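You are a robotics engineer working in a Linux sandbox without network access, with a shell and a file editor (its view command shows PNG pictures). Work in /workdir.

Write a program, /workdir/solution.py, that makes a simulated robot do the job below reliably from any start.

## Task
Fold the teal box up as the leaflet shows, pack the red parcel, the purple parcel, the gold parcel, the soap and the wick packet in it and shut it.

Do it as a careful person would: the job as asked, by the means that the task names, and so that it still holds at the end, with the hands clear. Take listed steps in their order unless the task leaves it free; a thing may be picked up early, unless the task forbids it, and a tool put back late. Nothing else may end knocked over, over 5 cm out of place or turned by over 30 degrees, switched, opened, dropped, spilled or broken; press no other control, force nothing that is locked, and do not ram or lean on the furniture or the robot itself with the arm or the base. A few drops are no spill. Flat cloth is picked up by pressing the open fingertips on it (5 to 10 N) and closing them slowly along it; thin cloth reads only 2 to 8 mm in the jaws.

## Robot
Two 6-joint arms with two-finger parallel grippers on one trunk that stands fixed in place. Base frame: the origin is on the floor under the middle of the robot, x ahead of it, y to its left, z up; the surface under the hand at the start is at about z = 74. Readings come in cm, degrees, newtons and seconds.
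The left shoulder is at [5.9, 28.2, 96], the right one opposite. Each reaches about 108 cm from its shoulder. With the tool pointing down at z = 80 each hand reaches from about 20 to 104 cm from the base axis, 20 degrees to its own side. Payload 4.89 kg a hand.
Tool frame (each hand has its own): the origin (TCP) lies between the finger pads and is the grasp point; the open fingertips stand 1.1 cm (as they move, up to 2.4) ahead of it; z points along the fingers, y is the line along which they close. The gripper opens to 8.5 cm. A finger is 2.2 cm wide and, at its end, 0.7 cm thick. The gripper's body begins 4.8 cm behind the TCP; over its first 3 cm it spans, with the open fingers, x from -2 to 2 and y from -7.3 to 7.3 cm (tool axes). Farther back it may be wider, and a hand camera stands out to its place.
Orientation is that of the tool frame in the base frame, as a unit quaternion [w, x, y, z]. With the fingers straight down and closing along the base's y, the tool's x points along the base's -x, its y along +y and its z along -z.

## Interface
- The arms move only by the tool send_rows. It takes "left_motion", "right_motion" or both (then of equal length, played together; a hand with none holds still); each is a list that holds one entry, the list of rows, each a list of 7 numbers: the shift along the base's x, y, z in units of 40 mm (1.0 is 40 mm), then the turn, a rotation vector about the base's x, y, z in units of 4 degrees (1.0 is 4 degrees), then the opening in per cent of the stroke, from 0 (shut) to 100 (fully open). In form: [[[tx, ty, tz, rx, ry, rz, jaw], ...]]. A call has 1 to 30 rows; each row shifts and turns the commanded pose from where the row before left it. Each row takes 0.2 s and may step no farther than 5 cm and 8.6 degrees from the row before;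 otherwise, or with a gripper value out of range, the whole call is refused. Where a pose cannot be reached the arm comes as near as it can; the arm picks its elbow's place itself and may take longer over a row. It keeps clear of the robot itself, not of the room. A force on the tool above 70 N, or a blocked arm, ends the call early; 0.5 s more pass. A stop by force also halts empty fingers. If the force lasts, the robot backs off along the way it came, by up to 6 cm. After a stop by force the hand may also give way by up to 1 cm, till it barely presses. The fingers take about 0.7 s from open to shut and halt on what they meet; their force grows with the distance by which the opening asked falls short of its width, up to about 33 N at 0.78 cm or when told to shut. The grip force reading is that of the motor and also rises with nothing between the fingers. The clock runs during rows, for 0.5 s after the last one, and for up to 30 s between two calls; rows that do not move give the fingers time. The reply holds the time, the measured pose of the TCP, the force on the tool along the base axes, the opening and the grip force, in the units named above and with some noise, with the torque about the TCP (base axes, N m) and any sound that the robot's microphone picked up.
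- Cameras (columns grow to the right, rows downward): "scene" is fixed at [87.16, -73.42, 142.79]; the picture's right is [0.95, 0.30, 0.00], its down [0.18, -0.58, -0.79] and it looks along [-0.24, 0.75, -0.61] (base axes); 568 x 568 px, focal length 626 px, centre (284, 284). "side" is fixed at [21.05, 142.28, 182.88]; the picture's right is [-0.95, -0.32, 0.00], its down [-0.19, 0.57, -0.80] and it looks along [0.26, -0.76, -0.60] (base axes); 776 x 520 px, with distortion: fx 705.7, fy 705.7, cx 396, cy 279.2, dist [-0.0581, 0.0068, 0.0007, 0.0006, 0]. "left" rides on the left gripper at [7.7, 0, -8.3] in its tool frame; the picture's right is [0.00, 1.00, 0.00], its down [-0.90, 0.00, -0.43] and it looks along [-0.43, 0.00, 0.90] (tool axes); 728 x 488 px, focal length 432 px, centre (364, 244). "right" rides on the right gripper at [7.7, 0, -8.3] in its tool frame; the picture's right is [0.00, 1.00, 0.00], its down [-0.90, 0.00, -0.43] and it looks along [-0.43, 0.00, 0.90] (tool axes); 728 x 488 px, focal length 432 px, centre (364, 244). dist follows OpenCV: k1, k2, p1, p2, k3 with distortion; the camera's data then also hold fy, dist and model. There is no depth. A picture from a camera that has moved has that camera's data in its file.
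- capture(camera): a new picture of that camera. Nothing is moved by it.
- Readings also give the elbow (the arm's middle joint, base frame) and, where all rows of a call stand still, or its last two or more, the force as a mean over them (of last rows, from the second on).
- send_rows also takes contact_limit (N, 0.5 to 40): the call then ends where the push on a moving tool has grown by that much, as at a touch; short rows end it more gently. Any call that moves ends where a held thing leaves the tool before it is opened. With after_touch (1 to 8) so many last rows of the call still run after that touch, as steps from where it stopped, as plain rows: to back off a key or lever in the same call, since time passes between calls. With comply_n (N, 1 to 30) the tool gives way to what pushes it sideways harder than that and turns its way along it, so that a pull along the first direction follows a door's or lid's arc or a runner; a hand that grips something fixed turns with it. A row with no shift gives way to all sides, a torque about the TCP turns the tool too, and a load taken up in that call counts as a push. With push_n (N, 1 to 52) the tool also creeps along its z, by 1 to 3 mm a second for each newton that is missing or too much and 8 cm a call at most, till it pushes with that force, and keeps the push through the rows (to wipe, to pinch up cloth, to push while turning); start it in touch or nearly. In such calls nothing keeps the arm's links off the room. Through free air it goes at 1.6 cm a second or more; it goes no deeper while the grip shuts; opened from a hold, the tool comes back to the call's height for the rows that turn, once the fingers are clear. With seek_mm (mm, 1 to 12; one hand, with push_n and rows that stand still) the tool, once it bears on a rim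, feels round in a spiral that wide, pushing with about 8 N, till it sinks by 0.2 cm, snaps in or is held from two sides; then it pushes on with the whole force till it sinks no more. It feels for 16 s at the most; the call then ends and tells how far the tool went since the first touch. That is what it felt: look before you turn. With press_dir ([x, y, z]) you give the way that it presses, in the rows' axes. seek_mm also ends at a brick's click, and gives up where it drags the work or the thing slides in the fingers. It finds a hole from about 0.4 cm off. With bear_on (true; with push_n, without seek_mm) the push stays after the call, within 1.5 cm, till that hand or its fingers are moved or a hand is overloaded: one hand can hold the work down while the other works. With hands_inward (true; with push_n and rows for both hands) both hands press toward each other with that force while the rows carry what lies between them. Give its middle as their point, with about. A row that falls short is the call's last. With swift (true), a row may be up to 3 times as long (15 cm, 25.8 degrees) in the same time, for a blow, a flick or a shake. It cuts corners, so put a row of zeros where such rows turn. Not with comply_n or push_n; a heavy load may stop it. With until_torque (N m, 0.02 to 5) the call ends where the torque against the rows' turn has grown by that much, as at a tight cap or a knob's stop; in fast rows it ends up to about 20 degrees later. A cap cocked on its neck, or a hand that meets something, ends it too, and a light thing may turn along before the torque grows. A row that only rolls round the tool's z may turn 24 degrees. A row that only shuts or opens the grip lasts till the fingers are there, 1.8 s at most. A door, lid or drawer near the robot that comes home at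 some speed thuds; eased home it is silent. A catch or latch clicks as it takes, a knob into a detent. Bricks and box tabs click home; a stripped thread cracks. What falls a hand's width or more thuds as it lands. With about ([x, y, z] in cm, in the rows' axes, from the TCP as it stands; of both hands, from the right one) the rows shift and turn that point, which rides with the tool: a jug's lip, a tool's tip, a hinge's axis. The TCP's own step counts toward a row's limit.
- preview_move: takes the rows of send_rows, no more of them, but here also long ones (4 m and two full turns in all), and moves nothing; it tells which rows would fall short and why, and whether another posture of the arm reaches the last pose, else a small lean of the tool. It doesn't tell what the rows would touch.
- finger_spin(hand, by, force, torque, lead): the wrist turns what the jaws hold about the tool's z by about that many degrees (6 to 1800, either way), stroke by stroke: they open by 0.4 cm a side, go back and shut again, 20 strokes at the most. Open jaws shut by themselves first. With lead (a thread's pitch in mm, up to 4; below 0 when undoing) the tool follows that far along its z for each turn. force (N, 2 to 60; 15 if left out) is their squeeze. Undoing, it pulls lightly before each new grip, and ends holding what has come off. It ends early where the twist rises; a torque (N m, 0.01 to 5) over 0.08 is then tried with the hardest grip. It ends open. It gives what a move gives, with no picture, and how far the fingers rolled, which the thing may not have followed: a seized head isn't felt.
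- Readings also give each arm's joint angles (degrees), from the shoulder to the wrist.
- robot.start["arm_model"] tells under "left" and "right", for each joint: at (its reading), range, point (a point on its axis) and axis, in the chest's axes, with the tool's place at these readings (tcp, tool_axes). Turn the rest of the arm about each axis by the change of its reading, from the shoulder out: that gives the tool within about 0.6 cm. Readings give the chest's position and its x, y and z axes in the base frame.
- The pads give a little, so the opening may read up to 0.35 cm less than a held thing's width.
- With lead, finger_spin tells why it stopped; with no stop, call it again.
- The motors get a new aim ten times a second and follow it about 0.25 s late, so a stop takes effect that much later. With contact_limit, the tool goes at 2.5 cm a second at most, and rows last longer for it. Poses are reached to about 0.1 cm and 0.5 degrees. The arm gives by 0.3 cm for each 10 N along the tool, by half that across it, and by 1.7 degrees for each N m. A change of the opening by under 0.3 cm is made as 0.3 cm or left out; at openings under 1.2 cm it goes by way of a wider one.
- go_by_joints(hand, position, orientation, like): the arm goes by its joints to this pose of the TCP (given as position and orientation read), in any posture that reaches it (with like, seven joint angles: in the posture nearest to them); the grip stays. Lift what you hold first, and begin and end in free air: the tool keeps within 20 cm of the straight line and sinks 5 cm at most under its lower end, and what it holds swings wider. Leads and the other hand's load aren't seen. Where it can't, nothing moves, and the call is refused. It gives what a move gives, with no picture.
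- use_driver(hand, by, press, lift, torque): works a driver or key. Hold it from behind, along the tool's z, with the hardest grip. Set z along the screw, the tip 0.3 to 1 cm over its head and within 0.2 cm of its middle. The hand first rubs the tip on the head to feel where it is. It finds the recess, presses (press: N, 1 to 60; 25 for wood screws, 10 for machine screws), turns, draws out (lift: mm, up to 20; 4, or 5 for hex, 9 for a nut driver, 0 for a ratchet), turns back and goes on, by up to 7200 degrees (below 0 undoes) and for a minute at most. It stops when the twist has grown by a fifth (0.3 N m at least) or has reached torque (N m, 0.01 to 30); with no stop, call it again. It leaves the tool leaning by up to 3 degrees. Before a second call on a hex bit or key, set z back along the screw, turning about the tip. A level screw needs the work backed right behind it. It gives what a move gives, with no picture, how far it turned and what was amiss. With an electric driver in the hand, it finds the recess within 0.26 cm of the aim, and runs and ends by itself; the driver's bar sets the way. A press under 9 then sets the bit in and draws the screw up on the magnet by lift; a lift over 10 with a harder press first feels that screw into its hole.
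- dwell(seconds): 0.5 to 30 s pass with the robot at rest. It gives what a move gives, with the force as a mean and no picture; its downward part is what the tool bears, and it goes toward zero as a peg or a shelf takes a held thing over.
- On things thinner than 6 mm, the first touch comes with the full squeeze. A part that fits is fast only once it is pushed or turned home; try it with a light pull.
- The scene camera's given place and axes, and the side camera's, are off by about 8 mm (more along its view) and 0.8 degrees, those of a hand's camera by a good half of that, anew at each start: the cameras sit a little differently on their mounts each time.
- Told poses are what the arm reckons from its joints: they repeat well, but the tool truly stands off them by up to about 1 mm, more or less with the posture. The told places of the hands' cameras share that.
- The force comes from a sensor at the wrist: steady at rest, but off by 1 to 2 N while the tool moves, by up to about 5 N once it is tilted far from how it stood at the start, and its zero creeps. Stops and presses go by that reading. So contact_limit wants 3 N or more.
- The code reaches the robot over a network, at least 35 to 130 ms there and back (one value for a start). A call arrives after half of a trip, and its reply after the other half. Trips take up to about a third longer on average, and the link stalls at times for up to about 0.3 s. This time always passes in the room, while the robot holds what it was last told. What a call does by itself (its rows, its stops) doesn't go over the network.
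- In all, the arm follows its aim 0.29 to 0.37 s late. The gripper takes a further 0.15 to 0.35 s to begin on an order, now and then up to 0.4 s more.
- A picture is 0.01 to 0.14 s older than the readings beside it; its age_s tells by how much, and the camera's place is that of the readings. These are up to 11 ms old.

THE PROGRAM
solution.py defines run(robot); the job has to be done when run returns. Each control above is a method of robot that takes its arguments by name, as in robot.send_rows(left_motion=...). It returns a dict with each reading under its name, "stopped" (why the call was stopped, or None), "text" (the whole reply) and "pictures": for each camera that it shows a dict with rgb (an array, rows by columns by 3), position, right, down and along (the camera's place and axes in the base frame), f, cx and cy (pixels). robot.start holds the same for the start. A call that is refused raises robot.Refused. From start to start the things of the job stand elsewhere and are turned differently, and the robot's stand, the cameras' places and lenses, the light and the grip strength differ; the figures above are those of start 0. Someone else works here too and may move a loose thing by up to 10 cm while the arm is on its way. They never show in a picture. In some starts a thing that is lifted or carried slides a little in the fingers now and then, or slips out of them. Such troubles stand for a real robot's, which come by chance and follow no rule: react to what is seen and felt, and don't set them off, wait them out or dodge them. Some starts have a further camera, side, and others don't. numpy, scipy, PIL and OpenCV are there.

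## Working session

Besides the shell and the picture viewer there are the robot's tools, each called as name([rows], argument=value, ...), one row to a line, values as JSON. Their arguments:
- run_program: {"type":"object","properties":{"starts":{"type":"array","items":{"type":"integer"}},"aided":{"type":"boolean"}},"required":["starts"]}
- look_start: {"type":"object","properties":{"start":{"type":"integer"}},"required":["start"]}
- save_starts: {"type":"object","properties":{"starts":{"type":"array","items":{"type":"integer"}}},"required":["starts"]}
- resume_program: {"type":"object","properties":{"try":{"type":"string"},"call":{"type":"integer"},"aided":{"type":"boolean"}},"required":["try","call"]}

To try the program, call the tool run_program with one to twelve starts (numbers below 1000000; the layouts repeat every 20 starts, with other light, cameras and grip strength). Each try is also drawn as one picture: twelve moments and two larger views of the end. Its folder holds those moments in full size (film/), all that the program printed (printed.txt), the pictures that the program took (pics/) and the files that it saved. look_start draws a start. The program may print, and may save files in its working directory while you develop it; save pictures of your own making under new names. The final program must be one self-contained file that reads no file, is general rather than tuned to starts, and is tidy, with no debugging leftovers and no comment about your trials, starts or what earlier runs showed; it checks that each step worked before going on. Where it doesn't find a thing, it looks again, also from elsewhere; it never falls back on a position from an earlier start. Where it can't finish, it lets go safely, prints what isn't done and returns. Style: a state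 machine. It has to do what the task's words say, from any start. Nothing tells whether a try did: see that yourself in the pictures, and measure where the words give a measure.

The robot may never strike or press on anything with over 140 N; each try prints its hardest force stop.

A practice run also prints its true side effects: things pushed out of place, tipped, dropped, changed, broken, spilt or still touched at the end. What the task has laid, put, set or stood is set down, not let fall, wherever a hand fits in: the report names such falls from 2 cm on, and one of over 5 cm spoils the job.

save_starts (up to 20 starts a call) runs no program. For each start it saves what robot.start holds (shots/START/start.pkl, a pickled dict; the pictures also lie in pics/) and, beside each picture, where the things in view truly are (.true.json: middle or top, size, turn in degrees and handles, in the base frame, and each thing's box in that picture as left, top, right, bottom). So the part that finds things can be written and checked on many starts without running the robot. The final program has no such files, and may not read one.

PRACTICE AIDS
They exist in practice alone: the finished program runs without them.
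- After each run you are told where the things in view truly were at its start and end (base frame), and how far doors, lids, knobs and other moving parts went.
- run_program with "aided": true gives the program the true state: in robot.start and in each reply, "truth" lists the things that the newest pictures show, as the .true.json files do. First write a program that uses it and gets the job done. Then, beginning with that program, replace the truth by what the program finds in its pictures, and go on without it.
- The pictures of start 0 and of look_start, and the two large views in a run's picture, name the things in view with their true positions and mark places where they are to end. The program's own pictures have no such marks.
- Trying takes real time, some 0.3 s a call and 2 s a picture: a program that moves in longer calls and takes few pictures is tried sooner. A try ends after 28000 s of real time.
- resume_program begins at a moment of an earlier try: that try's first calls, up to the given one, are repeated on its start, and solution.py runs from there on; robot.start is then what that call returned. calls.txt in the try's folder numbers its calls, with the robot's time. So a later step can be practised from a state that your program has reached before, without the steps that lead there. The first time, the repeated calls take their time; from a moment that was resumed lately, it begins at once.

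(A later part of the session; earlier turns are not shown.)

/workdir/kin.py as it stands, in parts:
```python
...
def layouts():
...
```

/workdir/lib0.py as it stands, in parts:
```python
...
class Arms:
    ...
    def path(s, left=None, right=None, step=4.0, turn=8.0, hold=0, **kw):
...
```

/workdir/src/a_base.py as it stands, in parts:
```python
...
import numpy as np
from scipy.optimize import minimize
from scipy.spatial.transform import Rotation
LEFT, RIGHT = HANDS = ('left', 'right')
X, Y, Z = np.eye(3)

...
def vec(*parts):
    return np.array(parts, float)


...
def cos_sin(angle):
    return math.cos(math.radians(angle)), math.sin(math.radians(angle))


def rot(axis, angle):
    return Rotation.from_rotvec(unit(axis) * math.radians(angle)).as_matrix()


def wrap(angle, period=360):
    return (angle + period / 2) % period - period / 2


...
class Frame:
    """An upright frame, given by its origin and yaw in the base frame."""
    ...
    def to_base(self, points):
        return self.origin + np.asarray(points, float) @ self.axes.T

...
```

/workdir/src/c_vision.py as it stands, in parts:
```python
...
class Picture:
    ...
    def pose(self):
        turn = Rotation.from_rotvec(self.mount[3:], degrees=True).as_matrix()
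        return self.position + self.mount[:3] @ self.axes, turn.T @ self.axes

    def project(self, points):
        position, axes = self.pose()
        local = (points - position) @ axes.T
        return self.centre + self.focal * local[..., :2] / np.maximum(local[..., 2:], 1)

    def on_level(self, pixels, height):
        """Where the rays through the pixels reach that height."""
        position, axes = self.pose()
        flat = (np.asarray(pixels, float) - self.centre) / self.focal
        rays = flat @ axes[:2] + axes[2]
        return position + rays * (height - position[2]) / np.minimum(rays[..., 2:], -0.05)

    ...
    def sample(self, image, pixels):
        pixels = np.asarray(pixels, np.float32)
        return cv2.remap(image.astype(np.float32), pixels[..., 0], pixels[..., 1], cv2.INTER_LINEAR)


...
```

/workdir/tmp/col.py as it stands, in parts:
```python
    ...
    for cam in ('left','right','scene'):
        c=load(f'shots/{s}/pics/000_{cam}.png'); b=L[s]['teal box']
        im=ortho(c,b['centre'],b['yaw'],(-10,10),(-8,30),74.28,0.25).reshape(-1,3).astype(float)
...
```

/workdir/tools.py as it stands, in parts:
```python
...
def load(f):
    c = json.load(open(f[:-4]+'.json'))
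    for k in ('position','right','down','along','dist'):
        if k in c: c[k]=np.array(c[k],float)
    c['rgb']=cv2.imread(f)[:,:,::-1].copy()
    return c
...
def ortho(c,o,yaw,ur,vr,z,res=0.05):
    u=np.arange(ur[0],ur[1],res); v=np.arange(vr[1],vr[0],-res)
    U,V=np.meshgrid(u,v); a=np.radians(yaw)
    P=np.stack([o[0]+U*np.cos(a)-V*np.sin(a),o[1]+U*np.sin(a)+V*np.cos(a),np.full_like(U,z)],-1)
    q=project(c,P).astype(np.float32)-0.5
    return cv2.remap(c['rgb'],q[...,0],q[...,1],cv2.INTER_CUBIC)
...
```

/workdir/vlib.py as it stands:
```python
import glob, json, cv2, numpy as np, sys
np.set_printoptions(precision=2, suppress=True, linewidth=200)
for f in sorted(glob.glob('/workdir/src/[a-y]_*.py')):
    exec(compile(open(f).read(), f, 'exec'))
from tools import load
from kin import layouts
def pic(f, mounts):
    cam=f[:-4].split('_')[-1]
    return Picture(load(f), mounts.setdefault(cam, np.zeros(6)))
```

View /workdir/tmp/s.png

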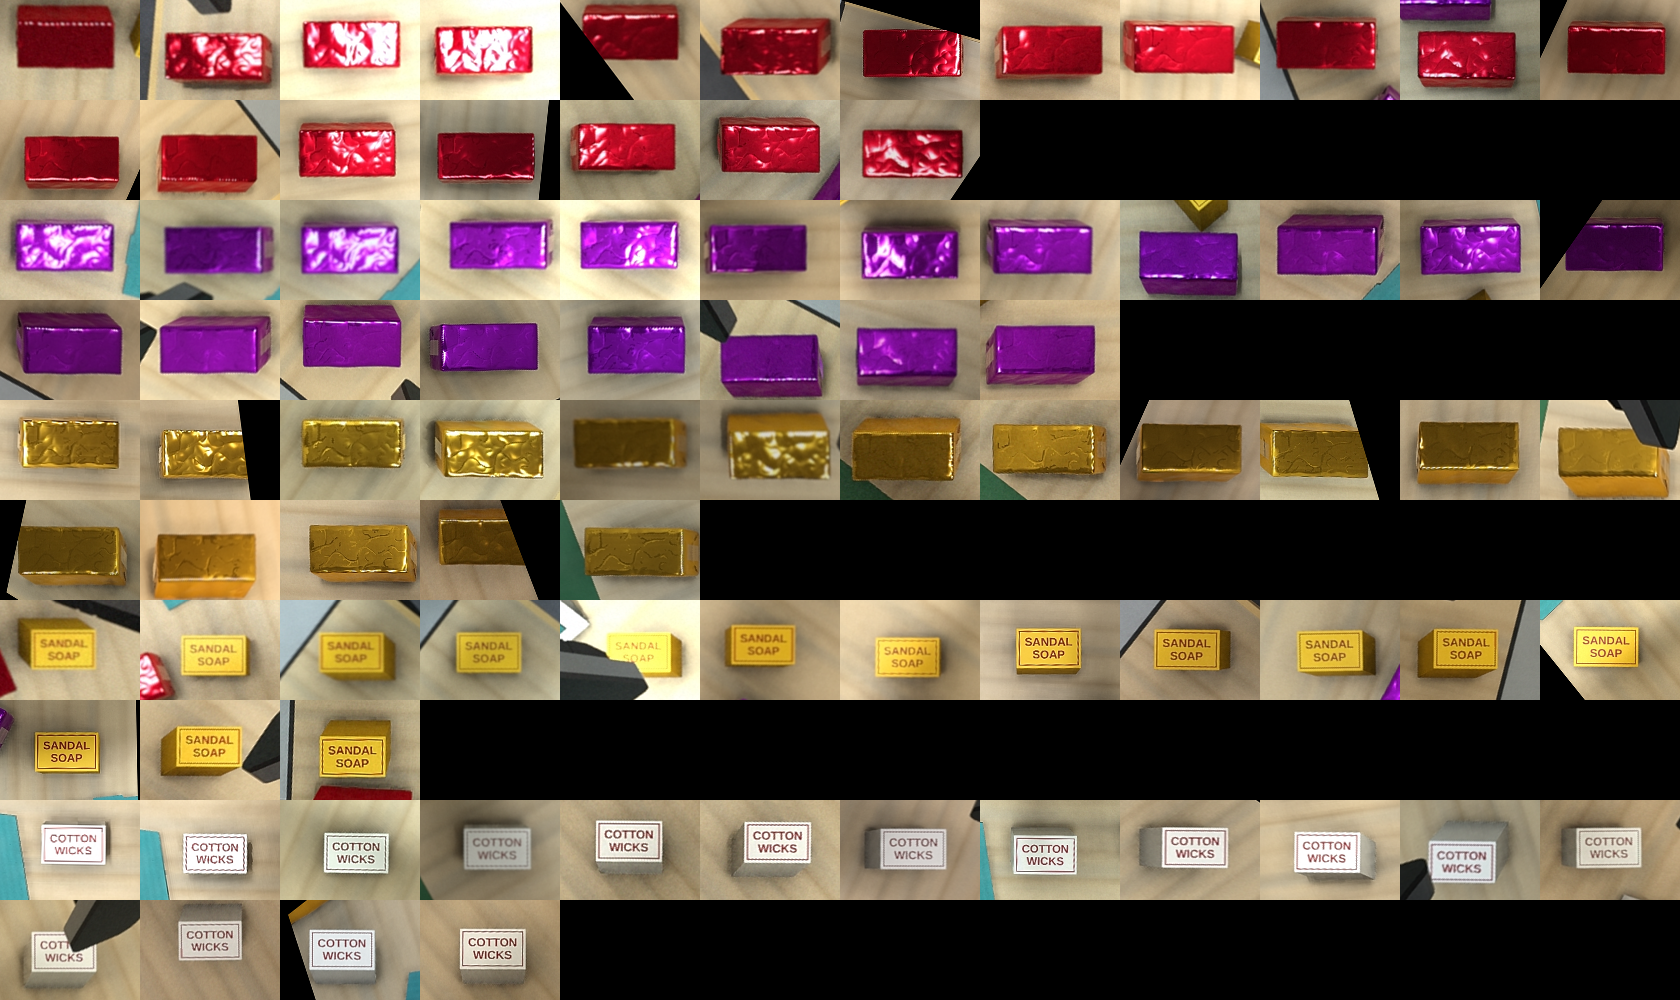

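```bash
cd /workdir && cat > src/d_items.py <<'E'


# -------------------------------------------------------------------- the items

def is_red(rgb):
    red, green, blue = cv2.split(rgb)
    return (green < 0.42 * red) & (blue < 0.5 * red) & (blue > 0.8 * green) & (red > 30)


def is_purple(rgb):
    red, green, blue = cv2.split(rgb)
    return (green < 0.6 * red) & (green < 0.55 * blue) & (blue > 0.8 * red) & (blue > 30)


def is_yellow(rgb):
    """Halfway or more from the wood's hue to pure yellow."""
    red, green, blue = cv2.split(rgb)
    warm = (green > 0.5 * red) & (green < 1.05 * red) & (blue < 0.95 * green) & (red > 35)
    paleness = blue / (red + 1)
    wood = np.median(paleness[warm]) if warm.any() else 0.7
    return warm & (paleness < 0.58 * wood)


def is_label(rgb):
    """Thin dark red strokes on a white ground."""
    ground = cv2.morphologyEx(rgb, cv2.MORPH_CLOSE, np.ones((9, 9), np.uint8)) + 1
    red, green, blue = cv2.split(1 - rgb / ground)
    white = (ground[..., 2] > 0.8 * ground[..., 0]) & (ground[..., 0] > 0.85 * ground[..., 1]) & (ground[..., 1] > 70)
    return white & (green > 0.12) & (red < 0.78 * green) & (np.abs(blue - green) < 0.3 * green)


class Item:
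    """A thing to pack.  `seen` is the block that its colour fills: length, width and depth from its top."""

    def __init__(self, name, size, colour, seen, grip_turn, grip_opening, slot):
        self.name, self.size, self.colour, self.seen = name, size, colour, seen or size
        self.grip_turn, self.grip_opening, self.slot = grip_turn, grip_opening, slot
        self.grip_width = size[0] if grip_turn else size[1]
        self.place, self.yaw = None, 0

    def sightings(self, picture):
        """Blobs of the item's colour, as (misfit, place, yaw), that have its outline."""
        top, (camera, _) = TABLE + self.size[2], picture.pose()
        bearings = np.array([cos_sin(angle) for angle in range(0, 360, 10)])
        corners = np.array([(x, y) for x in (-1, 1) for y in (-1, 1)]) * self.seen[:2] / 2
        shrink = (camera[2] - top) / (camera[2] - top + self.seen[2])

        def misses(pose, extent):
            upper = pose[:2] + corners @ rot(Z, pose[2])[:2, :2].T
            lower = camera[:2] + (upper - camera[:2]) * shrink
            return (np.vstack([upper, lower]) @ bearings.T).max(axis=0) - extent

        gap = int(0.8 * picture.focal / (camera[2] - top)) | 1
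        mask = cv2.morphologyEx(np.uint8(self.colour(picture.rgb)), cv2.MORPH_CLOSE,
                                cv2.getStructuringElement(cv2.MORPH_ELLIPSE, (gap, gap)))
        found = []
        for contour in cv2.findContours(mask, cv2.RETR_EXTERNAL, cv2.CHAIN_APPROX_SIMPLE)[0]:
            hull = np.float32(picture.on_level(cv2.convexHull(contour)[:, 0], top)[:, :2])
            middle, sides, angle = cv2.minAreaRect(hull)
            if not 0.45 < sides[0] * sides[1] / (self.seen[0] * self.seen[1]) < 2.5:
                continue
            extent = (hull @ bearings.T).max(axis=0)
            fits = [least_squares(misses, vec(*middle, angle + turn), args=(extent,), loss='soft_l1', f_scale=0.1)
                    for turn in (0, 90)]
            best = min(fits, key=lambda fit: fit.cost)
            found.append((np.abs(best.fun).mean(), vec(*best.x[:2], TABLE), best.x[2]))
        return sorted(found, key=lambda sighting: sighting[0])


def packing_list():
    parcel, packet = (10.1, 5.0, 3.4), (6.5, 4.0, 3.0)
    return [Item('red parcel', parcel, is_red, None, 0, 4.72, (-7, 2.8)),
            Item('purple parcel', parcel, is_purple, None, 0, 4.72, (0, 2.8)),
            Item('gold parcel', parcel, is_yellow, None, 0, 4.72, (7, 2.8)),
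            Item('soap', packet, is_yellow, None, 90, 6.3, (4.5, -5.2)),
            Item('wick packet', packet, is_label, (5.7, 3.3, 0), 90, 6.2, (-4.5, -5.2))]
E
sed -i 's/from scipy.optimize import minimize/from scipy.optimize import least_squares/; s/^X, Y, Z = np.eye(3)/X, Y, Z = np.eye(3)\nTABLE = 74.0/' src/a_base.py
cat > tmp/it.py <<'E'
import sys,time; sys.path.insert(0,'.')
from vlib import *
L=layouts()
sets=[]
for s in (22,25,31,38):
    M={}
    fs=[f for f in sorted(glob.glob(f'runs/033_start{s}/pics/0*.png')) if f.endswith(('left.png','right.png')) and '/000_' not in f]
    P=[pic(f,M) for f in fs]
    b=L[s%20]['teal box']; B=Box((*b['centre'][:2],74),b['yaw']); B.fit(P,{'x':3,'y':3,'yaw':5},[M['left'],M['right']])
    sets+=[(s,f,p) for f,p in zip(fs,P)]
for s in range(20): sets+=[(s,f,pic(f,{})) for f in (f'shots/{s}/pics/000_left.png',f'shots/{s}/pics/000_right.png')]
sets+=[(1,f,pic(f,{})) for f in sorted(glob.glob('runs/032_start1/pics/*t.png'))]
for it in packing_list():
    print('==',it.name); good=[]; 
    for s,f,p in sets:
        t=L[s%20][it.name]; q=p.project(np.array(t['centre'])); vis=30<q[0]<700 and 30<q[1]<330
        S=it.sightings(p); hit=False
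        for m,pl,yw in S:
            e=np.linalg.norm(pl[:2]-t['centre'][:2])
            if e<2.5:
                hit=True
                if vis: good.append(f"{m:.2f}/{e:.1f}/{wrap(yw-t['yaw'],180):.0f}"+('' if m<0.25 else f'[{f[-28:]}]'))
            elif m<0.6: print('  false',f[-28:],round(m,2),pl[:2])
        if vis and not hit: print('  missed',f[-28:],q)
    print(*good)
E
python3 tmp/it.py
```

```text
== red parcel
  missed 3_start31/pics/003_right.png [371.12 184.07]
  missed 32_start1/pics/205_right.png [364.6  283.66]
0.53/0.1/-5[3_start22/pics/003_right.png] 0.51/0.2/-5[3_start22/pics/007_right.png] 2.03/0.1/-2[3_start31/pics/007_right.png] 0.41/0.1/-2[3_start31/pics/011_right.png] 0.70/0.2/-3[3_start38/pics/003_right.png] 0.53/0.1/-3[3_start38/pics/007_right.png] 0.37/0.4/2[shots/0/pics/000_right.png] 0.39/0.2/3[shots/1/pics/000_right.png] 0.39/0.7/-3[shots/2/pics/000_right.png] 0.40/0.6/2[shots/3/pics/000_right.png] 0.42/0.6/-4[shots/4/pics/000_right.png] 0.43/0.6/-5[shots/8/pics/000_right.png] 0.57/0.9/-4[shots/9/pics/000_right.png] 0.64/0.9/-2[shots/10/pics/000_right.png] 0.52/0.4/-2[shots/11/pics/000_right.png] 0.44/0.7/4[shots/14/pics/000_right.png] 0.53/0.6/3[shots/15/pics/000_right.png] 0.42/0.2/-0[shots/16/pics/000_right.png] 0.28/0.4/-2[shots/17/pics/000_right.png] 0.24/0.1/1
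== purple parcel
  missed 32_start1/pics/217_right.png [358.26 278.51]
0.43/0.2/-1[3_start22/pics/007_right.png] 0.56/0.4/3[3_start25/pics/003_right.png] 0.43/0.1/4[3_start25/pics/007_right.png] 0.80/0.6/2[3_start25/pics/011_right.png] 0.53/0.2/0[3_start31/pics/003_right.png] 0.38/0.1/0[3_start31/pics/007_right.png] 0.52/0.2/1[3_start38/pics/003_right.png] 0.43/0.1/1[3_start38/pics/007_right.png] 1.07/2.2/1[3_start38/pics/011_right.png] 0.53/0.8/3[shots/3/pics/000_right.png] 0.39/0.5/-5[shots/4/pics/000_right.png] 0.45/0.5/4[shots/5/pics/000_right.png] 0.33/0.0/-2[shots/6/pics/000_right.png] 0.63/0.5/-5[shots/7/pics/000_right.png] 0.73/0.3/-7[shots/8/pics/000_right.png] 0.61/0.1/-0[shots/11/pics/000_right.png] 0.53/0.8/1[shots/12/pics/000_right.png] 0.48/0.4/-1[shots/13/pics/000_right.png] 0.48/0.6/-2[shots/14/pics/000_right.png] 0.56/1.0/2[shots/15/pics/000_right.png] 0.36/0.3/3[shots/17/pics/000_right.png] 0.55/0.6/1[shots/18/pics/000_right.png] 0.20/0.1/0
== gold parcel
  missed 032_start1/pics/232_left.png [363.54 282.93]
  false 32_start1/pics/253_right.png 0.2 [ 89.4  -42.36]
0.35/0.0/-3[33_start22/pics/002_left.png] 0.75/1.2/-3[33_start22/pics/006_left.png] 0.36/0.3/-4[33_start25/pics/002_left.png] 0.35/0.2/-3[33_start25/pics/006_left.png] 0.37/0.1/-1[33_start31/pics/002_left.png] 0.50/0.3/-3[33_start31/pics/006_left.png] 0.69/0.1/-3[33_start31/pics/014_left.png] 0.31/0.2/2[33_start38/pics/002_left.png] 0.31/0.1/1[33_start38/pics/006_left.png] 0.27/0.3/-3[shots/0/pics/000_left.png] 0.52/1.0/-3[shots/2/pics/000_left.png] 0.32/0.5/-3[shots/3/pics/000_left.png] 0.47/0.4/-1[shots/4/pics/000_left.png] 0.54/0.9/4[shots/6/pics/000_left.png] 0.25/0.3/-2 0.39/0.9/1[shots/10/pics/000_left.png] 0.32/0.9/-3[shots/11/pics/000_left.png] 0.67/0.9/0[shots/12/pics/000_left.png] 0.88/1.6/1[shots/13/pics/000_left.png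] 0.34/0.5/1[shots/14/pics/000_left.png] 0.36/0.9/-2[032_start1/pics/224_left.png]
== soap
  false shots/13/pics/000_left.png 0.6 [56.21 40.67]
  missed 32_start1/pics/253_right.png [365.19 294.23]
0.21/0.0/-1 0.22/0.2/-1 0.11/0.1/-0 0.18/0.2/2 0.10/0.2/-1 0.33/0.1/-3[3_start31/pics/007_right.png] 0.16/0.0/-1 0.18/0.2/-2 0.15/0.1/-2 0.12/0.3/-0 0.11/0.4/-1 0.13/0.0/2 0.17/0.5/-2 0.23/0.4/-1 0.13/0.4/1 0.17/0.4/-2 0.11/0.8/3 0.03/0.3/1 0.02/0.2/0
== wick packet
  missed 33_start31/pics/006_left.png [287.32 174.98]
0.06/0.1/0 0.10/0.0/1 0.16/0.1/1 0.94/0.2/-3[33_start25/pics/006_left.png] 0.14/0.3/0 0.19/0.5/-5 0.11/0.2/-1 0.14/0.1/-1 0.98/0.3/-3[shots/0/pics/000_left.png] 0.04/0.7/-2 0.28/0.3/-1[shots/3/pics/000_left.png] 0.09/0.5/1 0.56/1.6/-13[shots/6/pics/000_left.png] 0.96/0.4/-2[shots/7/pics/000_left.png] 1.12/0.9/23[shots/12/pics/000_left.png] 0.91/1.1/-0[shots/13/pics/000_left.png] 0.89/0.9/-2[shots/16/pics/000_left.png] 0.21/0.2/4 0.08/0.7/-0 1.05/1.7/-2[032_start1/pics/242_left.png]
```

```bash
cd /workdir && cat > tmp/it2.py <<'E'
import sys,time; sys.path.insert(0,'.')
from vlib import *
L=layouts()
sets=[]
for s in (22,25,31,38):
    M={}
    fs=[f for f in sorted(glob.glob(f'runs/033_start{s}/pics/0*.png')) if f.endswith(('left.png','right.png')) and '/000_' not in f]
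    P=[pic(f,M) for f in fs]
    b=L[s%20]['teal box']; B=Box((*b['centre'][:2],74),b['yaw']); B.fit(P,{'x':3,'y':3,'yaw':5},[M['left'],M['right']])
    sets+=[(s,f,p) for f,p in zip(fs,P)]
sets+=[(1,f,pic(f,{})) for f in sorted(glob.glob('runs/032_start1/pics/*t.png'))]
for s in range(20): sets+=[(s,f,pic(f,{})) for f in (f'shots/{s}/pics/000_left.png',f'shots/{s}/pics/000_right.png')]
rows=[]
for it in packing_list():
    ims=[];ms=[]
    for s,f,p in sets:
        t=L[s%20][it.name]; q=p.project(np.array(t['centre']))
        if not(30<q[0]<700 and 30<q[1]<330) or len(ims)>=10: continue
        U,V=np.meshgrid(np.arange(-7,7,1/12),np.arange(5,-5,-1/12))
        F=Frame((*t['centre'][:2],74+t['size'][2]),t['yaw']); px=p.project(F.to_base(np.stack([U,V,U*0],-1)))
        im=p.sample(load(f)['rgb'],px)[:,:,::-1].copy(); m=p.sample(it.colour(p.rgb),px)[...,None]*np.ones(3)*255
        for x in (im,m): cv2.rectangle(x,(int((7-it.seen[0]/2)*12),int((5-it.seen[1]/2)*12)),(int((7+it.seen[0]/2)*12),int((5+it.seen[1]/2)*12)),(0,200,0),1)
        ims.append(im); ms.append(m)
    rows+=[np.hstack(ims),np.hstack(ms)]
cv2.imwrite('tmp/s.png',np.vstack(rows).clip(0,255).astype(np.uint8))
E
python3 tmp/it2.py
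```

```text
(no output)
```

View /workdir/tmp/s.png

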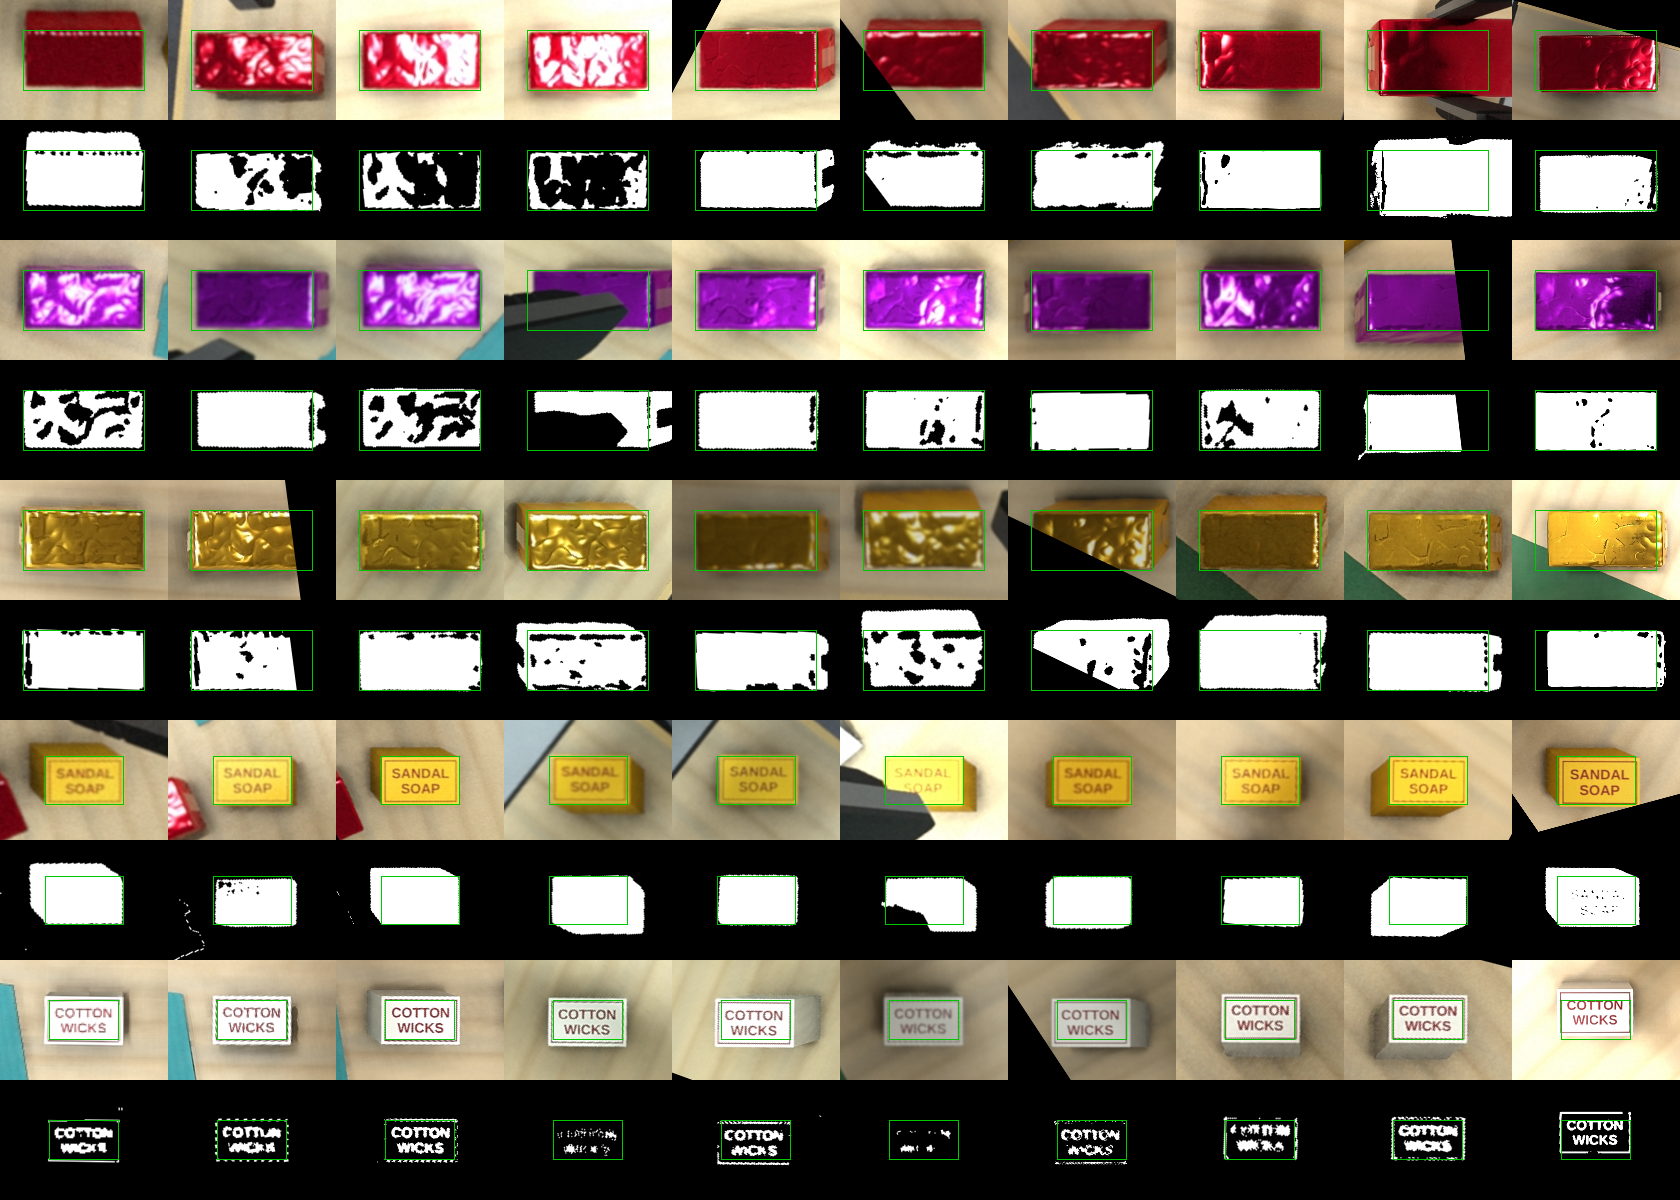

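```bash
cd /workdir && python3 - <<'E'
s=open('src/d_items.py').read()
a=s.index('def is_red'); b=s.index('def is_yellow')
s=s[:a]+'''def is_red(rgb):
    red, green, blue = cv2.split(rgb)
    return (red - green > 0.25 * red + 12) & (np.abs(blue - green - 3) < 0.33 * (red - green))


def is_purple(rgb):
    red, green, blue = cv2.split(rgb)
    return (red - green > 0.12 * red + 8) & (blue - green > 0.6 * (red - green))


'''+s[b:]
a=s.index('def is_label'); b=s.index('class Item')
s=s[:a]+'''def is_label(rgb):
    """Thin dark red strokes on a white ground."""
    ground = cv2.morphologyEx(rgb, cv2.MORPH_CLOSE, np.ones((11, 11), np.uint8)) + 1
    red, green, blue = cv2.split(1 - rgb / ground)
    white = (ground.min(axis=2) > 0.82 * ground.max(axis=2)) & (ground[..., 1] > 70)
    return white & (green > 0.08) & (green - red > 0.025) & (np.abs(blue - green) < 0.03 + 0.2 * green)


'''+s[b:]
s=s.replace('''            return (np.vstack([upper, lower]) @ bearings.T).max(axis=0) - extent
''','''            return (np.vstack([upper, lower]) @ bearings.T).max(axis=0) - extent + pose[3]
''')
s=s.replace("* self.seen[:2] / 2","* (vec(*self.seen[:2]) / 2 - rounding)").replace("        corners =","        rounding = 0.4\n        corners =")
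s=s.replace("vec(*middle, angle + turn)","vec(*middle, angle + turn, rounding)")
s=s.replace("best.x[2]))","best.x[2], best.x[3] - rounding))").replace("parcel, packet = (10.1, 5.0, 3.4)","parcel, packet = (9.9, 4.9, 3.4)").replace("(5.7, 3.3, 0)","(5.8, 3.3, 0)").replace("0.45 <","0.35 <")
open('src/d_items.py','w').write(s)
s=open('tmp/it.py').read()
s=s.replace("m,pl,yw in","m,pl,yw,mg in").replace(""":.0f}"+""",""":.0f}/{mg:.1f}"+""").replace("round(m,2),pl","round(m,2),round(mg,2),pl").replace("m<0.6","m<0.3").replace("m<0.25","m<0.15")
s=s.replace("sorted(glob.glob('runs/032_start1/pics/*t.png'))]","sorted(glob.glob('runs/032_start1/pics/*t.png')) if not any(k in f for k in ('205','217','232','253'))]")
open('tmp/it.py','w').write(s)
E
python3 tmp/it.py; python3 tmp/it2.py
```

```text
== red parcel
  false shots/3/pics/000_right.png 0.29 -3.0 [ 88.98 -83.46]
  false shots/17/pics/000_right.png 0.28 -2.94 [ 90.5  -68.34]
  false 032_start1/pics/242_left.png 0.16 -1.27 [84.42 36.99]
0.07/0.1/-0/-0.3 0.03/0.1/0/-0.2 0.02/0.1/0/-0.1 0.03/0.1/-0/-0.1 0.04/0.1/-0/-0.2 0.21/0.2/-3/-0.3[3_start38/pics/003_right.png] 0.06/0.2/-1/-0.2 0.04/0.4/-1/-0.1 0.04/0.3/-1/-0.1 0.05/0.5/0/-0.1 0.07/0.6/-1/-0.1 0.05/0.6/-0/-0.2 0.07/0.6/-1/-0.2 0.04/0.8/0/-0.3 0.04/0.6/-1/-0.3 0.05/0.5/0/-0.2 0.06/0.7/1/-0.2 0.05/0.4/-1/-0.3 0.05/0.1/0/-0.2 0.03/0.4/-0/0.0 0.05/0.2/0/-0.0
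== purple parcel
0.09/0.1/0/-0.2 0.06/0.0/-1/-0.2 0.08/0.1/-0/-0.1 0.31/0.7/-11/-0.5[3_start25/pics/011_right.png] 0.07/0.3/-2/-0.3 0.06/0.1/-1/-0.1 0.09/0.1/-2/-0.3 0.11/0.1/1/-0.2 0.28/1.0/-5/-0.8[3_start38/pics/011_right.png] 0.10/0.6/1/-0.2 0.06/0.5/-1/-0.2 0.08/0.5/-1/-0.2 0.10/0.1/1/-0.1 0.16/0.6/1/-0.5[shots/7/pics/000_right.png] 0.09/0.4/-0/-0.3 0.08/0.4/-2/-0.4 0.07/0.5/-0/-0.3 0.06/0.3/1/-0.3 0.06/0.6/-0/-0.2 0.11/0.7/3/-0.3 0.08/0.3/-1/-0.1 0.10/0.4/-1/-0.3 0.07/0.2/-0/-0.0
== gold parcel
  false 3_start31/pics/011_right.png 0.24 -1.72 [ 85.35 -19.78]
  false shots/0/pics/000_right.png 0.21 -3.01 [ 84.93 -64.34]
  false shots/1/pics/000_right.png 0.29 -1.56 [ 88.39 -40.62]
  false shots/3/pics/000_right.png 0.26 -1.74 [ 87.9  -38.57]
  false shots/3/pics/000_right.png 0.26 -2.71 [ 83.9  -80.66]
  false shots/5/pics/000_right.png 0.24 -2.76 [ 90.59 -81.06]
  false shots/6/pics/000_right.png 0.25 -2.67 [ 80.81 -75.54]
  false shots/8/pics/000_right.png 0.26 -2.99 [ 89.85 -74.43]
  false shots/11/pics/000_right.png 0.26 -2.86 [ 90.26 -64.98]
  false shots/16/pics/000_right.png 0.27 -1.62 [ 73.83 -56.78]
  false shots/17/pics/000_right.png 0.29 -2.55 [ 85.25 -65.57]
  false 32_start1/pics/212_right.png 0.3 -1.43 [ 87.48 -40.44]
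0.05/0.1/0/-0.2 0.21/0.7/-6/-0.6[33_start22/pics/006_left.png] 0.07/0.3/-1/-0.2 0.05/0.2/1/-0.2 0.03/0.2/1/-0.2 0.14/0.3/1/-0.3 0.36/0.5/-8/-0.4[33_start31/pics/014_left.png] 0.06/0.2/-1/-0.2 0.03/0.1/-1/-0.1 0.06/0.4/-1/-0.1 0.12/1.1/-0/-0.3 0.06/0.6/-1/-0.1 0.14/0.5/-1/-0.3 0.27/1.1/-1/-0.3[shots/6/pics/000_left.png] 0.06/0.3/-0/-0.1 0.06/0.7/-0/-0.2 0.03/0.8/1/-0.2 0.26/0.6/-3/-0.5[shots/12/pics/000_left.png] 0.21/1.1/-3/-0.7[shots/13/pics/000_left.png] 0.03/0.3/-0/-0.2 0.05/0.7/-0/-0.2
== soap
  false 33_start22/pics/006_left.png 0.21 0.74 [63.11 32.42]
  false 33_start22/pics/010_left.png 0.26 -1.34 [63.47 29.1 ]
  false 3_start31/pics/003_right.png 0.26 -2.3 [ 88.43 -65.62]
  false shots/0/pics/000_right.png 0.28 -1.55 [ 85.23 -64.62]
  false shots/3/pics/000_right.png 0.16 -1.13 [ 84.22 -80.9 ]
  false shots/6/pics/000_right.png 0.28 -1.12 [ 81.16 -75.91]
  false shots/13/pics/000_left.png 0.25 0.65 [56.   40.79]
  false shots/15/pics/000_left.png 0.25 -0.56 [79.88 30.01]
  false shots/17/pics/000_right.png 0.15 -0.98 [ 85.64 -65.85]
  false 032_start1/pics/224_left.png 0.26 1.31 [68.4  54.01]
0.03/0.1/1/-0.1 0.04/0.1/1/-0.1 0.03/0.1/1/-0.0 0.05/0.2/1/-0.1 0.02/0.2/-0/0.0 0.14/0.1/-2/-0.2 0.03/0.1/-2/-0.1 0.05/0.2/-1/-0.1 0.03/0.1/-1/-0.1 0.02/0.3/0/-0.0 0.02/0.4/-1/-0.0 0.02/0.0/2/-0.0 0.04/0.5/-2/-0.1 0.04/0.4/0/-0.1 0.02/0.4/0/-0.0 0.03/0.4/-2/-0.1 0.11/0.8/3/0.1 0.04/0.3/1/0.1 0.04/0.2/0/0.1
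== wick packet
  false 3_start31/pics/007_right.png 0.25 -1.24 [ 89.66 -17.07]
0.04/0.1/-1/0.2 0.05/0.0/-1/0.2 0.04/0.0/-1/0.3 0.15/0.3/9/-0.7[33_start25/pics/006_left.png] 0.04/0.3/-1/0.2 0.13/0.1/-2/-0.8 0.10/0.5/2/0.4 0.04/0.2/-0/0.2 0.04/0.1/-0/0.2 0.16/0.4/3/-0.2[shots/0/pics/000_left.png] 0.03/0.7/-1/0.1 0.04/0.5/-0/0.2 0.04/0.4/0/0.2 0.23/1.0/-9/0.0[shots/6/pics/000_left.png] 0.17/0.8/-8/-0.6[shots/7/pics/000_left.png] 0.32/0.8/-14/-0.2[shots/12/pics/000_left.png] 0.03/0.9/0/0.1 0.05/0.9/-0/0.2 0.04/0.3/0/0.3 0.07/0.7/-0/0.2 0.20/1.4/1/1.4[032_start1/pics/242_left.png]
```

```bash
cd /workdir && cat > tmp/lab.py <<'E'
import sys,time; sys.path.insert(0,'.')
from vlib import *
f='runs/032_start1/pics/242_left.png'; p=pic(f,{})
U,V=np.meshgrid(np.arange(-5,5,1/50),np.arange(4,-4,-1/50))
F=Frame((83.3,38.5,77),47); px=p.project(F.to_base(np.stack([U,V,U*0],-1)))
im=p.sample(load(f)['rgb'],px)[:,:,::-1].copy(); m=p.sample(is_label(p.rgb),px)[...,None]*np.ones(3)*255
im[::50,::2]=0; im[::2,::50]=0
cv2.imwrite('tmp/s.png',np.hstack([im,m]).clip(0,255).astype(np.uint8))
E
python3 tmp/lab.py
```

```text
(no output)
```

View /workdir/tmp/s.png

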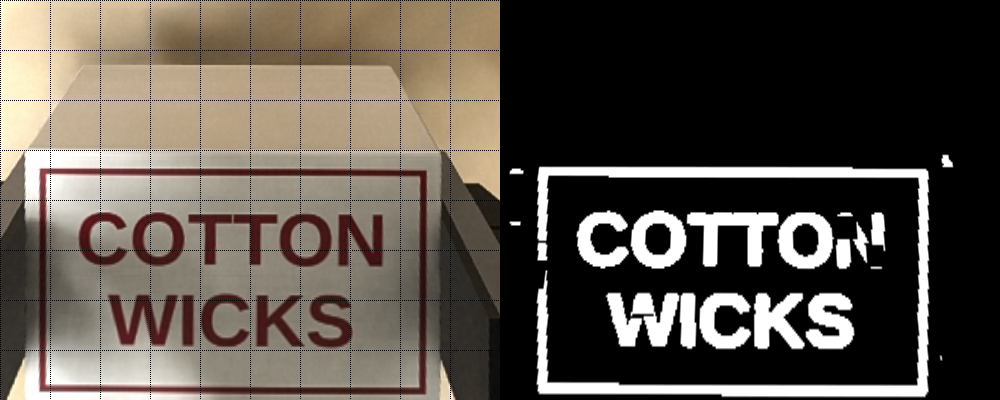

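```bash
cd /workdir && cat tmp/lay.py; python3 tmp/lay.py; python3 - <<'E'
import json
t=json.load(open('/workdir/shots/2/pics/000_scene.true.json'))
print({k:v for k,v in t.items() if k!='things'})
for x in t['things']: print(x)
E
```

```text
import sys; sys.path.insert(0,'/workdir')
from kin import *
L=layouts()
for s,T in enumerate(L):
    b=T['teal box']; c=np.array(b['centre']); y=b['yaw']
    if abs(y)>90: y=(y+180+180)%360-180
    a=np.radians(y); B=np.array([[np.cos(a),np.sin(a)],[-np.sin(a),np.cos(a)]])
    f=lambda n:(lambda p:f"({p[0]:4.0f},{p[1]:4.0f})")(B@(np.array(T[n]['centre'])-c)[:2]) if n in T else '    -      '
    P=lambda u,v: c[:2]+B.T@[u,v]
    d=lambda p,h: np.hypot(p[0]-6,p[1]-42*h)
    print(f"{s:2d} c=({c[0]:.0f},{c[1]:4.0f}) yaw {y:3.0f}",*[f(n) for n in ('red parcel','purple parcel','soap','gold parcel','wick packet','leaflet')], 
      f"| Rside {d(P(18.5,-3),-1):.0f} Lside {d(P(18.5,3),1):.0f} LbackEar {d(P(14,16),1):.0f} Lwing {d(P(17.3,27),1):.0f} Rlid {d(P(0,20),-1):.0f} Rfloor {d(P(0,8),-1):.0f} Lfloor {d(P(0,-8),1):.0f}")
 0 c=(67,  -0) yaw  29 ( -32, -21) (   0, -29) ( -22, -21) (  13,  43) (  23,  30)     -       | Rside 92 Lside 81 LbackEar 69 Lwing 64 Rlid 78 Rfloor 75 Lfloor 81
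 1 c=(65,  -3) yaw   1 (  -7, -35) (  11, -30) (  22, -37) (   5,  58) (  19,  41)     -       | Rside 86 Lside 88 LbackEar 78 Lwing 78 Rlid 83 Rfloor 75 Lfloor 80
 2 c=(78, -24) yaw  10 ( -20, -26) (   7, -28) (  -9, -28) (  -5,  59) (  -6,  44)     -       | Rside 93 Lside 108 LbackEar 96 Lwing 92 Rlid 78 Rfloor 75 Lfloor 104
 3 c=(65, -19) yaw  -3 ( -10, -35) (   3, -30) (  25, -18) ( -13,  44) (   1,  51)     -       | Rside 80 Lside 98 LbackEar 87 Lwing 85 Rlid 74 Rfloor 67 Lfloor 90
 4 c=(71, -19) yaw   7 (  -8, -30) (   0, -29) (   8, -32) (  10,  52) (  -2,  51)     -       | Rside 87 Lside 100 LbackEar 88 Lwing 85 Rlid 76 Rfloor 71 Lfloor 96
 5 c=(72, -16) yaw -17 (  27, -12) (   4, -27) (  -4, -39) ( -25,  44) (   1,  51)     -       | Rside 84 Lside 104 LbackEar 96 Lwing 98 Rlid 85 Rfloor 76 Lfloor 91
 6 c=(59, -12) yaw   5 ( -15, -28) (  -2, -29) (   7, -29) (   2,  56) (  18,  46)     -       | Rside 77 Lside 87 LbackEar 76 Lwing 73 Rlid 72 Rfloor 65 Lfloor 83
 7 c=(59, -15) yaw  19 (   4, -28) ( -22, -24) (  -9, -37) (   1,  50) (  22,  25)     -       | Rside 77 Lside 84 LbackEar 71 Lwing 65 Rlid 65 Rfloor 61 Lfloor 85
 8 c=(68,  -7) yaw   9 ( -15, -34) (   3, -41) (  15, -36) (   2,  48) (  28,  49)     -       | Rside 88 Lside 91 LbackEar 80 Lwing 77 Rlid 81 Rfloor 75 Lfloor 85
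 9 c=(61,   1) yaw   6 (  -2, -34) (  25, -36) ( -15, -38) (   2,  51) (  29,  38)     -       | Rside 85 Lside 81 LbackEar 71 Lwing 70 Rlid 82 Rfloor 75 Lfloor 74
10 c=(74,  -3) yaw  16 ( -26, -32) (  -1, -34) (  17, -27) (  -0,  51) (  23,  47)     -       | Rside 96 Lside 92 LbackEar 81 Lwing 78 Rlid 85 Rfloor 80 Lfloor 88
11 c=(74,   6) yaw -15 (  -8, -30) (   7, -37) (  18, -22) ( -26,  34) ( -10,  48)     -       | Rside 94 Lside 94 LbackEar 89 Lwing 92 Rlid 99 Rfloor 89 Lfloor 79
12 c=(69,   1) yaw   5 ( -17, -40) (   6, -40) (  -5, -28) (   8,  54) (  17,  43)     -       | Rside 92 Lside 89 LbackEar 79 Lwing 79 Rlid 88 Rfloor 80 Lfloor 81
13 c=(68,  -8) yaw   5 ( -18, -26) (   8, -31) (  -3, -26) (  -9,  51) (   7,  54)     -       | Rside 87 Lside 92 LbackEar 82 Lwing 80 Rlid 81 Rfloor 74 Lfloor 86
14 c=(65, -13) yaw   9 ( -17, -30) (  -5, -31) (  21, -29) (   1,  54) (  18,  42)     -       | Rside 83 Lside 91 LbackEar 79 Lwing 76 Rlid 74 Rfloor 68 Lfloor 87
15 c=(66, -13) yaw -11 (  -4, -28) (   4, -38) (  23, -24) (   9,  46) ( -22,  31)     -       | Rside 81 Lside 96 LbackEar 87 Lwing 88 Rlid 80 Rfloor 72 Lfloor 85
16 c=(61, -21) yaw  -9 (  -2, -32) (   8, -29) (  19, -33) ( -19,  49) ( -16,  40)     -       | Rside 74 Lside 97 LbackEar 87 Lwing 85 Rlid 71 Rfloor 63 Lfloor 89
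17 c=(62,  -1) yaw   7 ( -13, -29) (  -0, -30) (  16, -24) (  -2,  54) (  29,  33)     -       | Rside 85 Lside 83 LbackEar 73 Lwing 71 Rlid 81 Rfloor 74 Lfloor 76
18 c=(58,  -3) yaw  26 ( -29, -23) ( -12, -32) (  -2, -30) (  20,  52) (  27,  36)     -       | Rside 82 Lside 76 LbackEar 63 Lwing 57 Rlid 71 Rfloor 67 Lfloor 76
19 c=(64, -18) yaw  20 (  -7, -32) (  15, -29) ( -15, -30) (  15,  51) (   4,  53)     -       | Rside 81 Lside 90 LbackEar 77 Lwing 71 Rlid 67 Rfloor 64 Lfloor 91
{'time_s': 0.0}
{'name': 'teal box', 'centre': [78.1, -23.9, 74.1], 'size': [24.3, 20.3, 0.3], 'yaw': 10.0, 'tilt': 0, 'foot_top_z': [74.0, 74.3], 'box': [243, 293, 377, 390]}
{'name': 'red parcel', 'centre': [62.9, -52.9, 75.7], 'size': [10.1, 5.0, 3.4], 'yaw': 5.0, 'tilt': 0, 'foot_top_z': [74.0, 77.4], 'box': [141, 413, 209, 460]}
{'name': 'teal box inside', 'top': [78.1, -23.8, 74.3], 'size': [21.6, 16.6], 'yaw': 10.0}
{'name': 'purple parcel', 'centre': [90.1, -50.3, 75.7], 'size': [10.1, 5.0, 3.4], 'yaw': 111.0, 'tilt': 0, 'foot_top_z': [74.0, 77.4], 'box': [317, 443, 353, 512]}
{'name': 'gold parcel', 'centre': [63.0, 33.1, 75.7], 'size': [10.1, 5.0, 3.4], 'yaw': 93.0, 'tilt': 0, 'foot_top_z': [74.0, 77.4], 'box': [312, 152, 338, 183]}
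{'name': 'soap', 'centre': [73.8, -52.6, 75.5], 'size': [6.5, 4.0, 3.0], 'yaw': -19.0, 'tilt': 0, 'foot_top_z': [74.0, 77.0], 'box': [212, 432, 258, 481]}
{'name': 'wick packet', 'centre': [64.0, 18.7, 75.5], 'size': [6.5, 4.0, 3.0], 'yaw': 91.0, 'tilt': 0, 'foot_top_z': [74.0, 77.0], 'box': [301, 185, 323, 211]}
{'name': 'teal box lid flap', 'centre': [71.8, 11.9, 74.1], 'handles': [[71.6, 13.1, 74.1]], 'moves': 'turns', 'axis': [0.98, 0.17, 0.0], 'pivot': [72.2, 9.9, 74.1], 'now': 0.0, 'shut_open': [90.0, 0.0], 'box': [289, 214, 377, 233]}
{'name': 'teal box left lid wing', 'centre': [60.3, -1.6, 74.1], 'handles': [[58.8, -0.8, 74.1]], 'moves': 'turns', 'axis': [-0.17, 0.98, 0.0], 'pivot': [62.3, -1.6, 74.1], 'now': 0.0, 'shut_open': [90.0, 0.0], 'box': [258, 225, 285, 276]}
{'name': 'teal box lid', 'centre': [73.8, 0.4, 74.1], 'moves': 'turns', 'axis': [0.98, 0.17, 0.0], 'pivot': [75.5, -9.1, 74.1], 'now': 0.0, 'shut_open': [90.0, 0.0], 'box': [271, 223, 380, 290]}
{'name': 'teal box left front ear', 'centre': [65.9, -39.0, 74.1], 'handles': [[67.3, -41.1, 74.1]], 'moves': 'turns', 'axis': [-0.98, -0.17, 0.0], 'pivot': [65.3, -36.2, 74.1], 'now': 0.0, 'shut_open': [90.0, 0.0], 'box': [214, 365, 242, 396]}
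{'name': 'teal box left back ear', 'centre': [61.6, -14.1, 74.1], 'handles': [[62.2, -11.8, 74.1]], 'moves': 'turns', 'axis': [0.98, 0.17, 0.0], 'pivot': [62.0, -16.8, 74.1], 'now': 0.0, 'shut_open': [90.0, 0.0], 'box': [244, 274, 268, 294]}
{'name': 'teal box right lid wing', 'centre': [87.2, 3.1, 74.1], 'handles': [[88.4, 4.4, 74.1]], 'moves': 'turns', 'axis': [0.17, -0.98, 0.0], 'pivot': [85.4, 2.4, 74.1], 'now': 0.0, 'shut_open': [90.0, 0.0], 'box': [376, 236, 396, 289]}
{'name': 'teal box back wall', 'centre': [75.9, -11.5, 74.1], 'moves': 'turns', 'axis': [0.98, 0.17, 0.0], 'pivot': [76.4, -13.9, 74.1], 'now': -0.0, 'shut_open': [90.0, 0.0], 'box': [265, 277, 377, 307]}
{'name': 'teal box left side', 'centre': [63.7, -26.5, 74.1], 'moves': 'turns', 'axis': [-0.17, 0.98, 0.0], 'pivot': [66.1, -26.0, 74.1], 'now': 0.0, 'shut_open': [90.0, 0.0], 'box': [219, 291, 264, 369]}
{'name': 'teal box inner wall', 'centre': [81.2, -41.8, 74.1], 'handles': [[81.5, -43.4, 74.1]], 'moves': 'turns', 'axis': [-0.98, -0.17, 0.0], 'pivot': [80.8, -39.4, 74.1], 'now': 0.0, 'shut_open': [90.0, 0.0], 'box': [232, 396, 367, 441]}
```

```bash
cd /workdir && cat > tmp/top.py <<'E'
import sys; sys.path.insert(0,'.')
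from tools import *; from kin import layouts
L=layouts(); ims=[]
for s in range(20):
    b=L[s]['teal box']; acc=None
    for cam in ('side','scene','left','right'):
        f=f'shots/{s}/pics/000_{cam}.png'
        if not glob.glob(f): continue
        if cam!='scene': continue
        c=load(f); im=ortho(c,(b['centre'][0],b['centre'][1]),0,(-35,55),(-55,70),74,0.3)
        acc=im
    acc=acc[:,:,::-1].copy(); cv2.putText(acc,f"{s} {b['centre'][:2]} {b['yaw']}",(4,16),0,0.5,(0,0,255),2); ims.append(acc)
cv2.imwrite('tmp/s.png',np.vstack([np.hstack(ims[i:i+5]) for i in range(0,20,5)]))
E
python3 tmp/top.py
```

```text
(no output)
```

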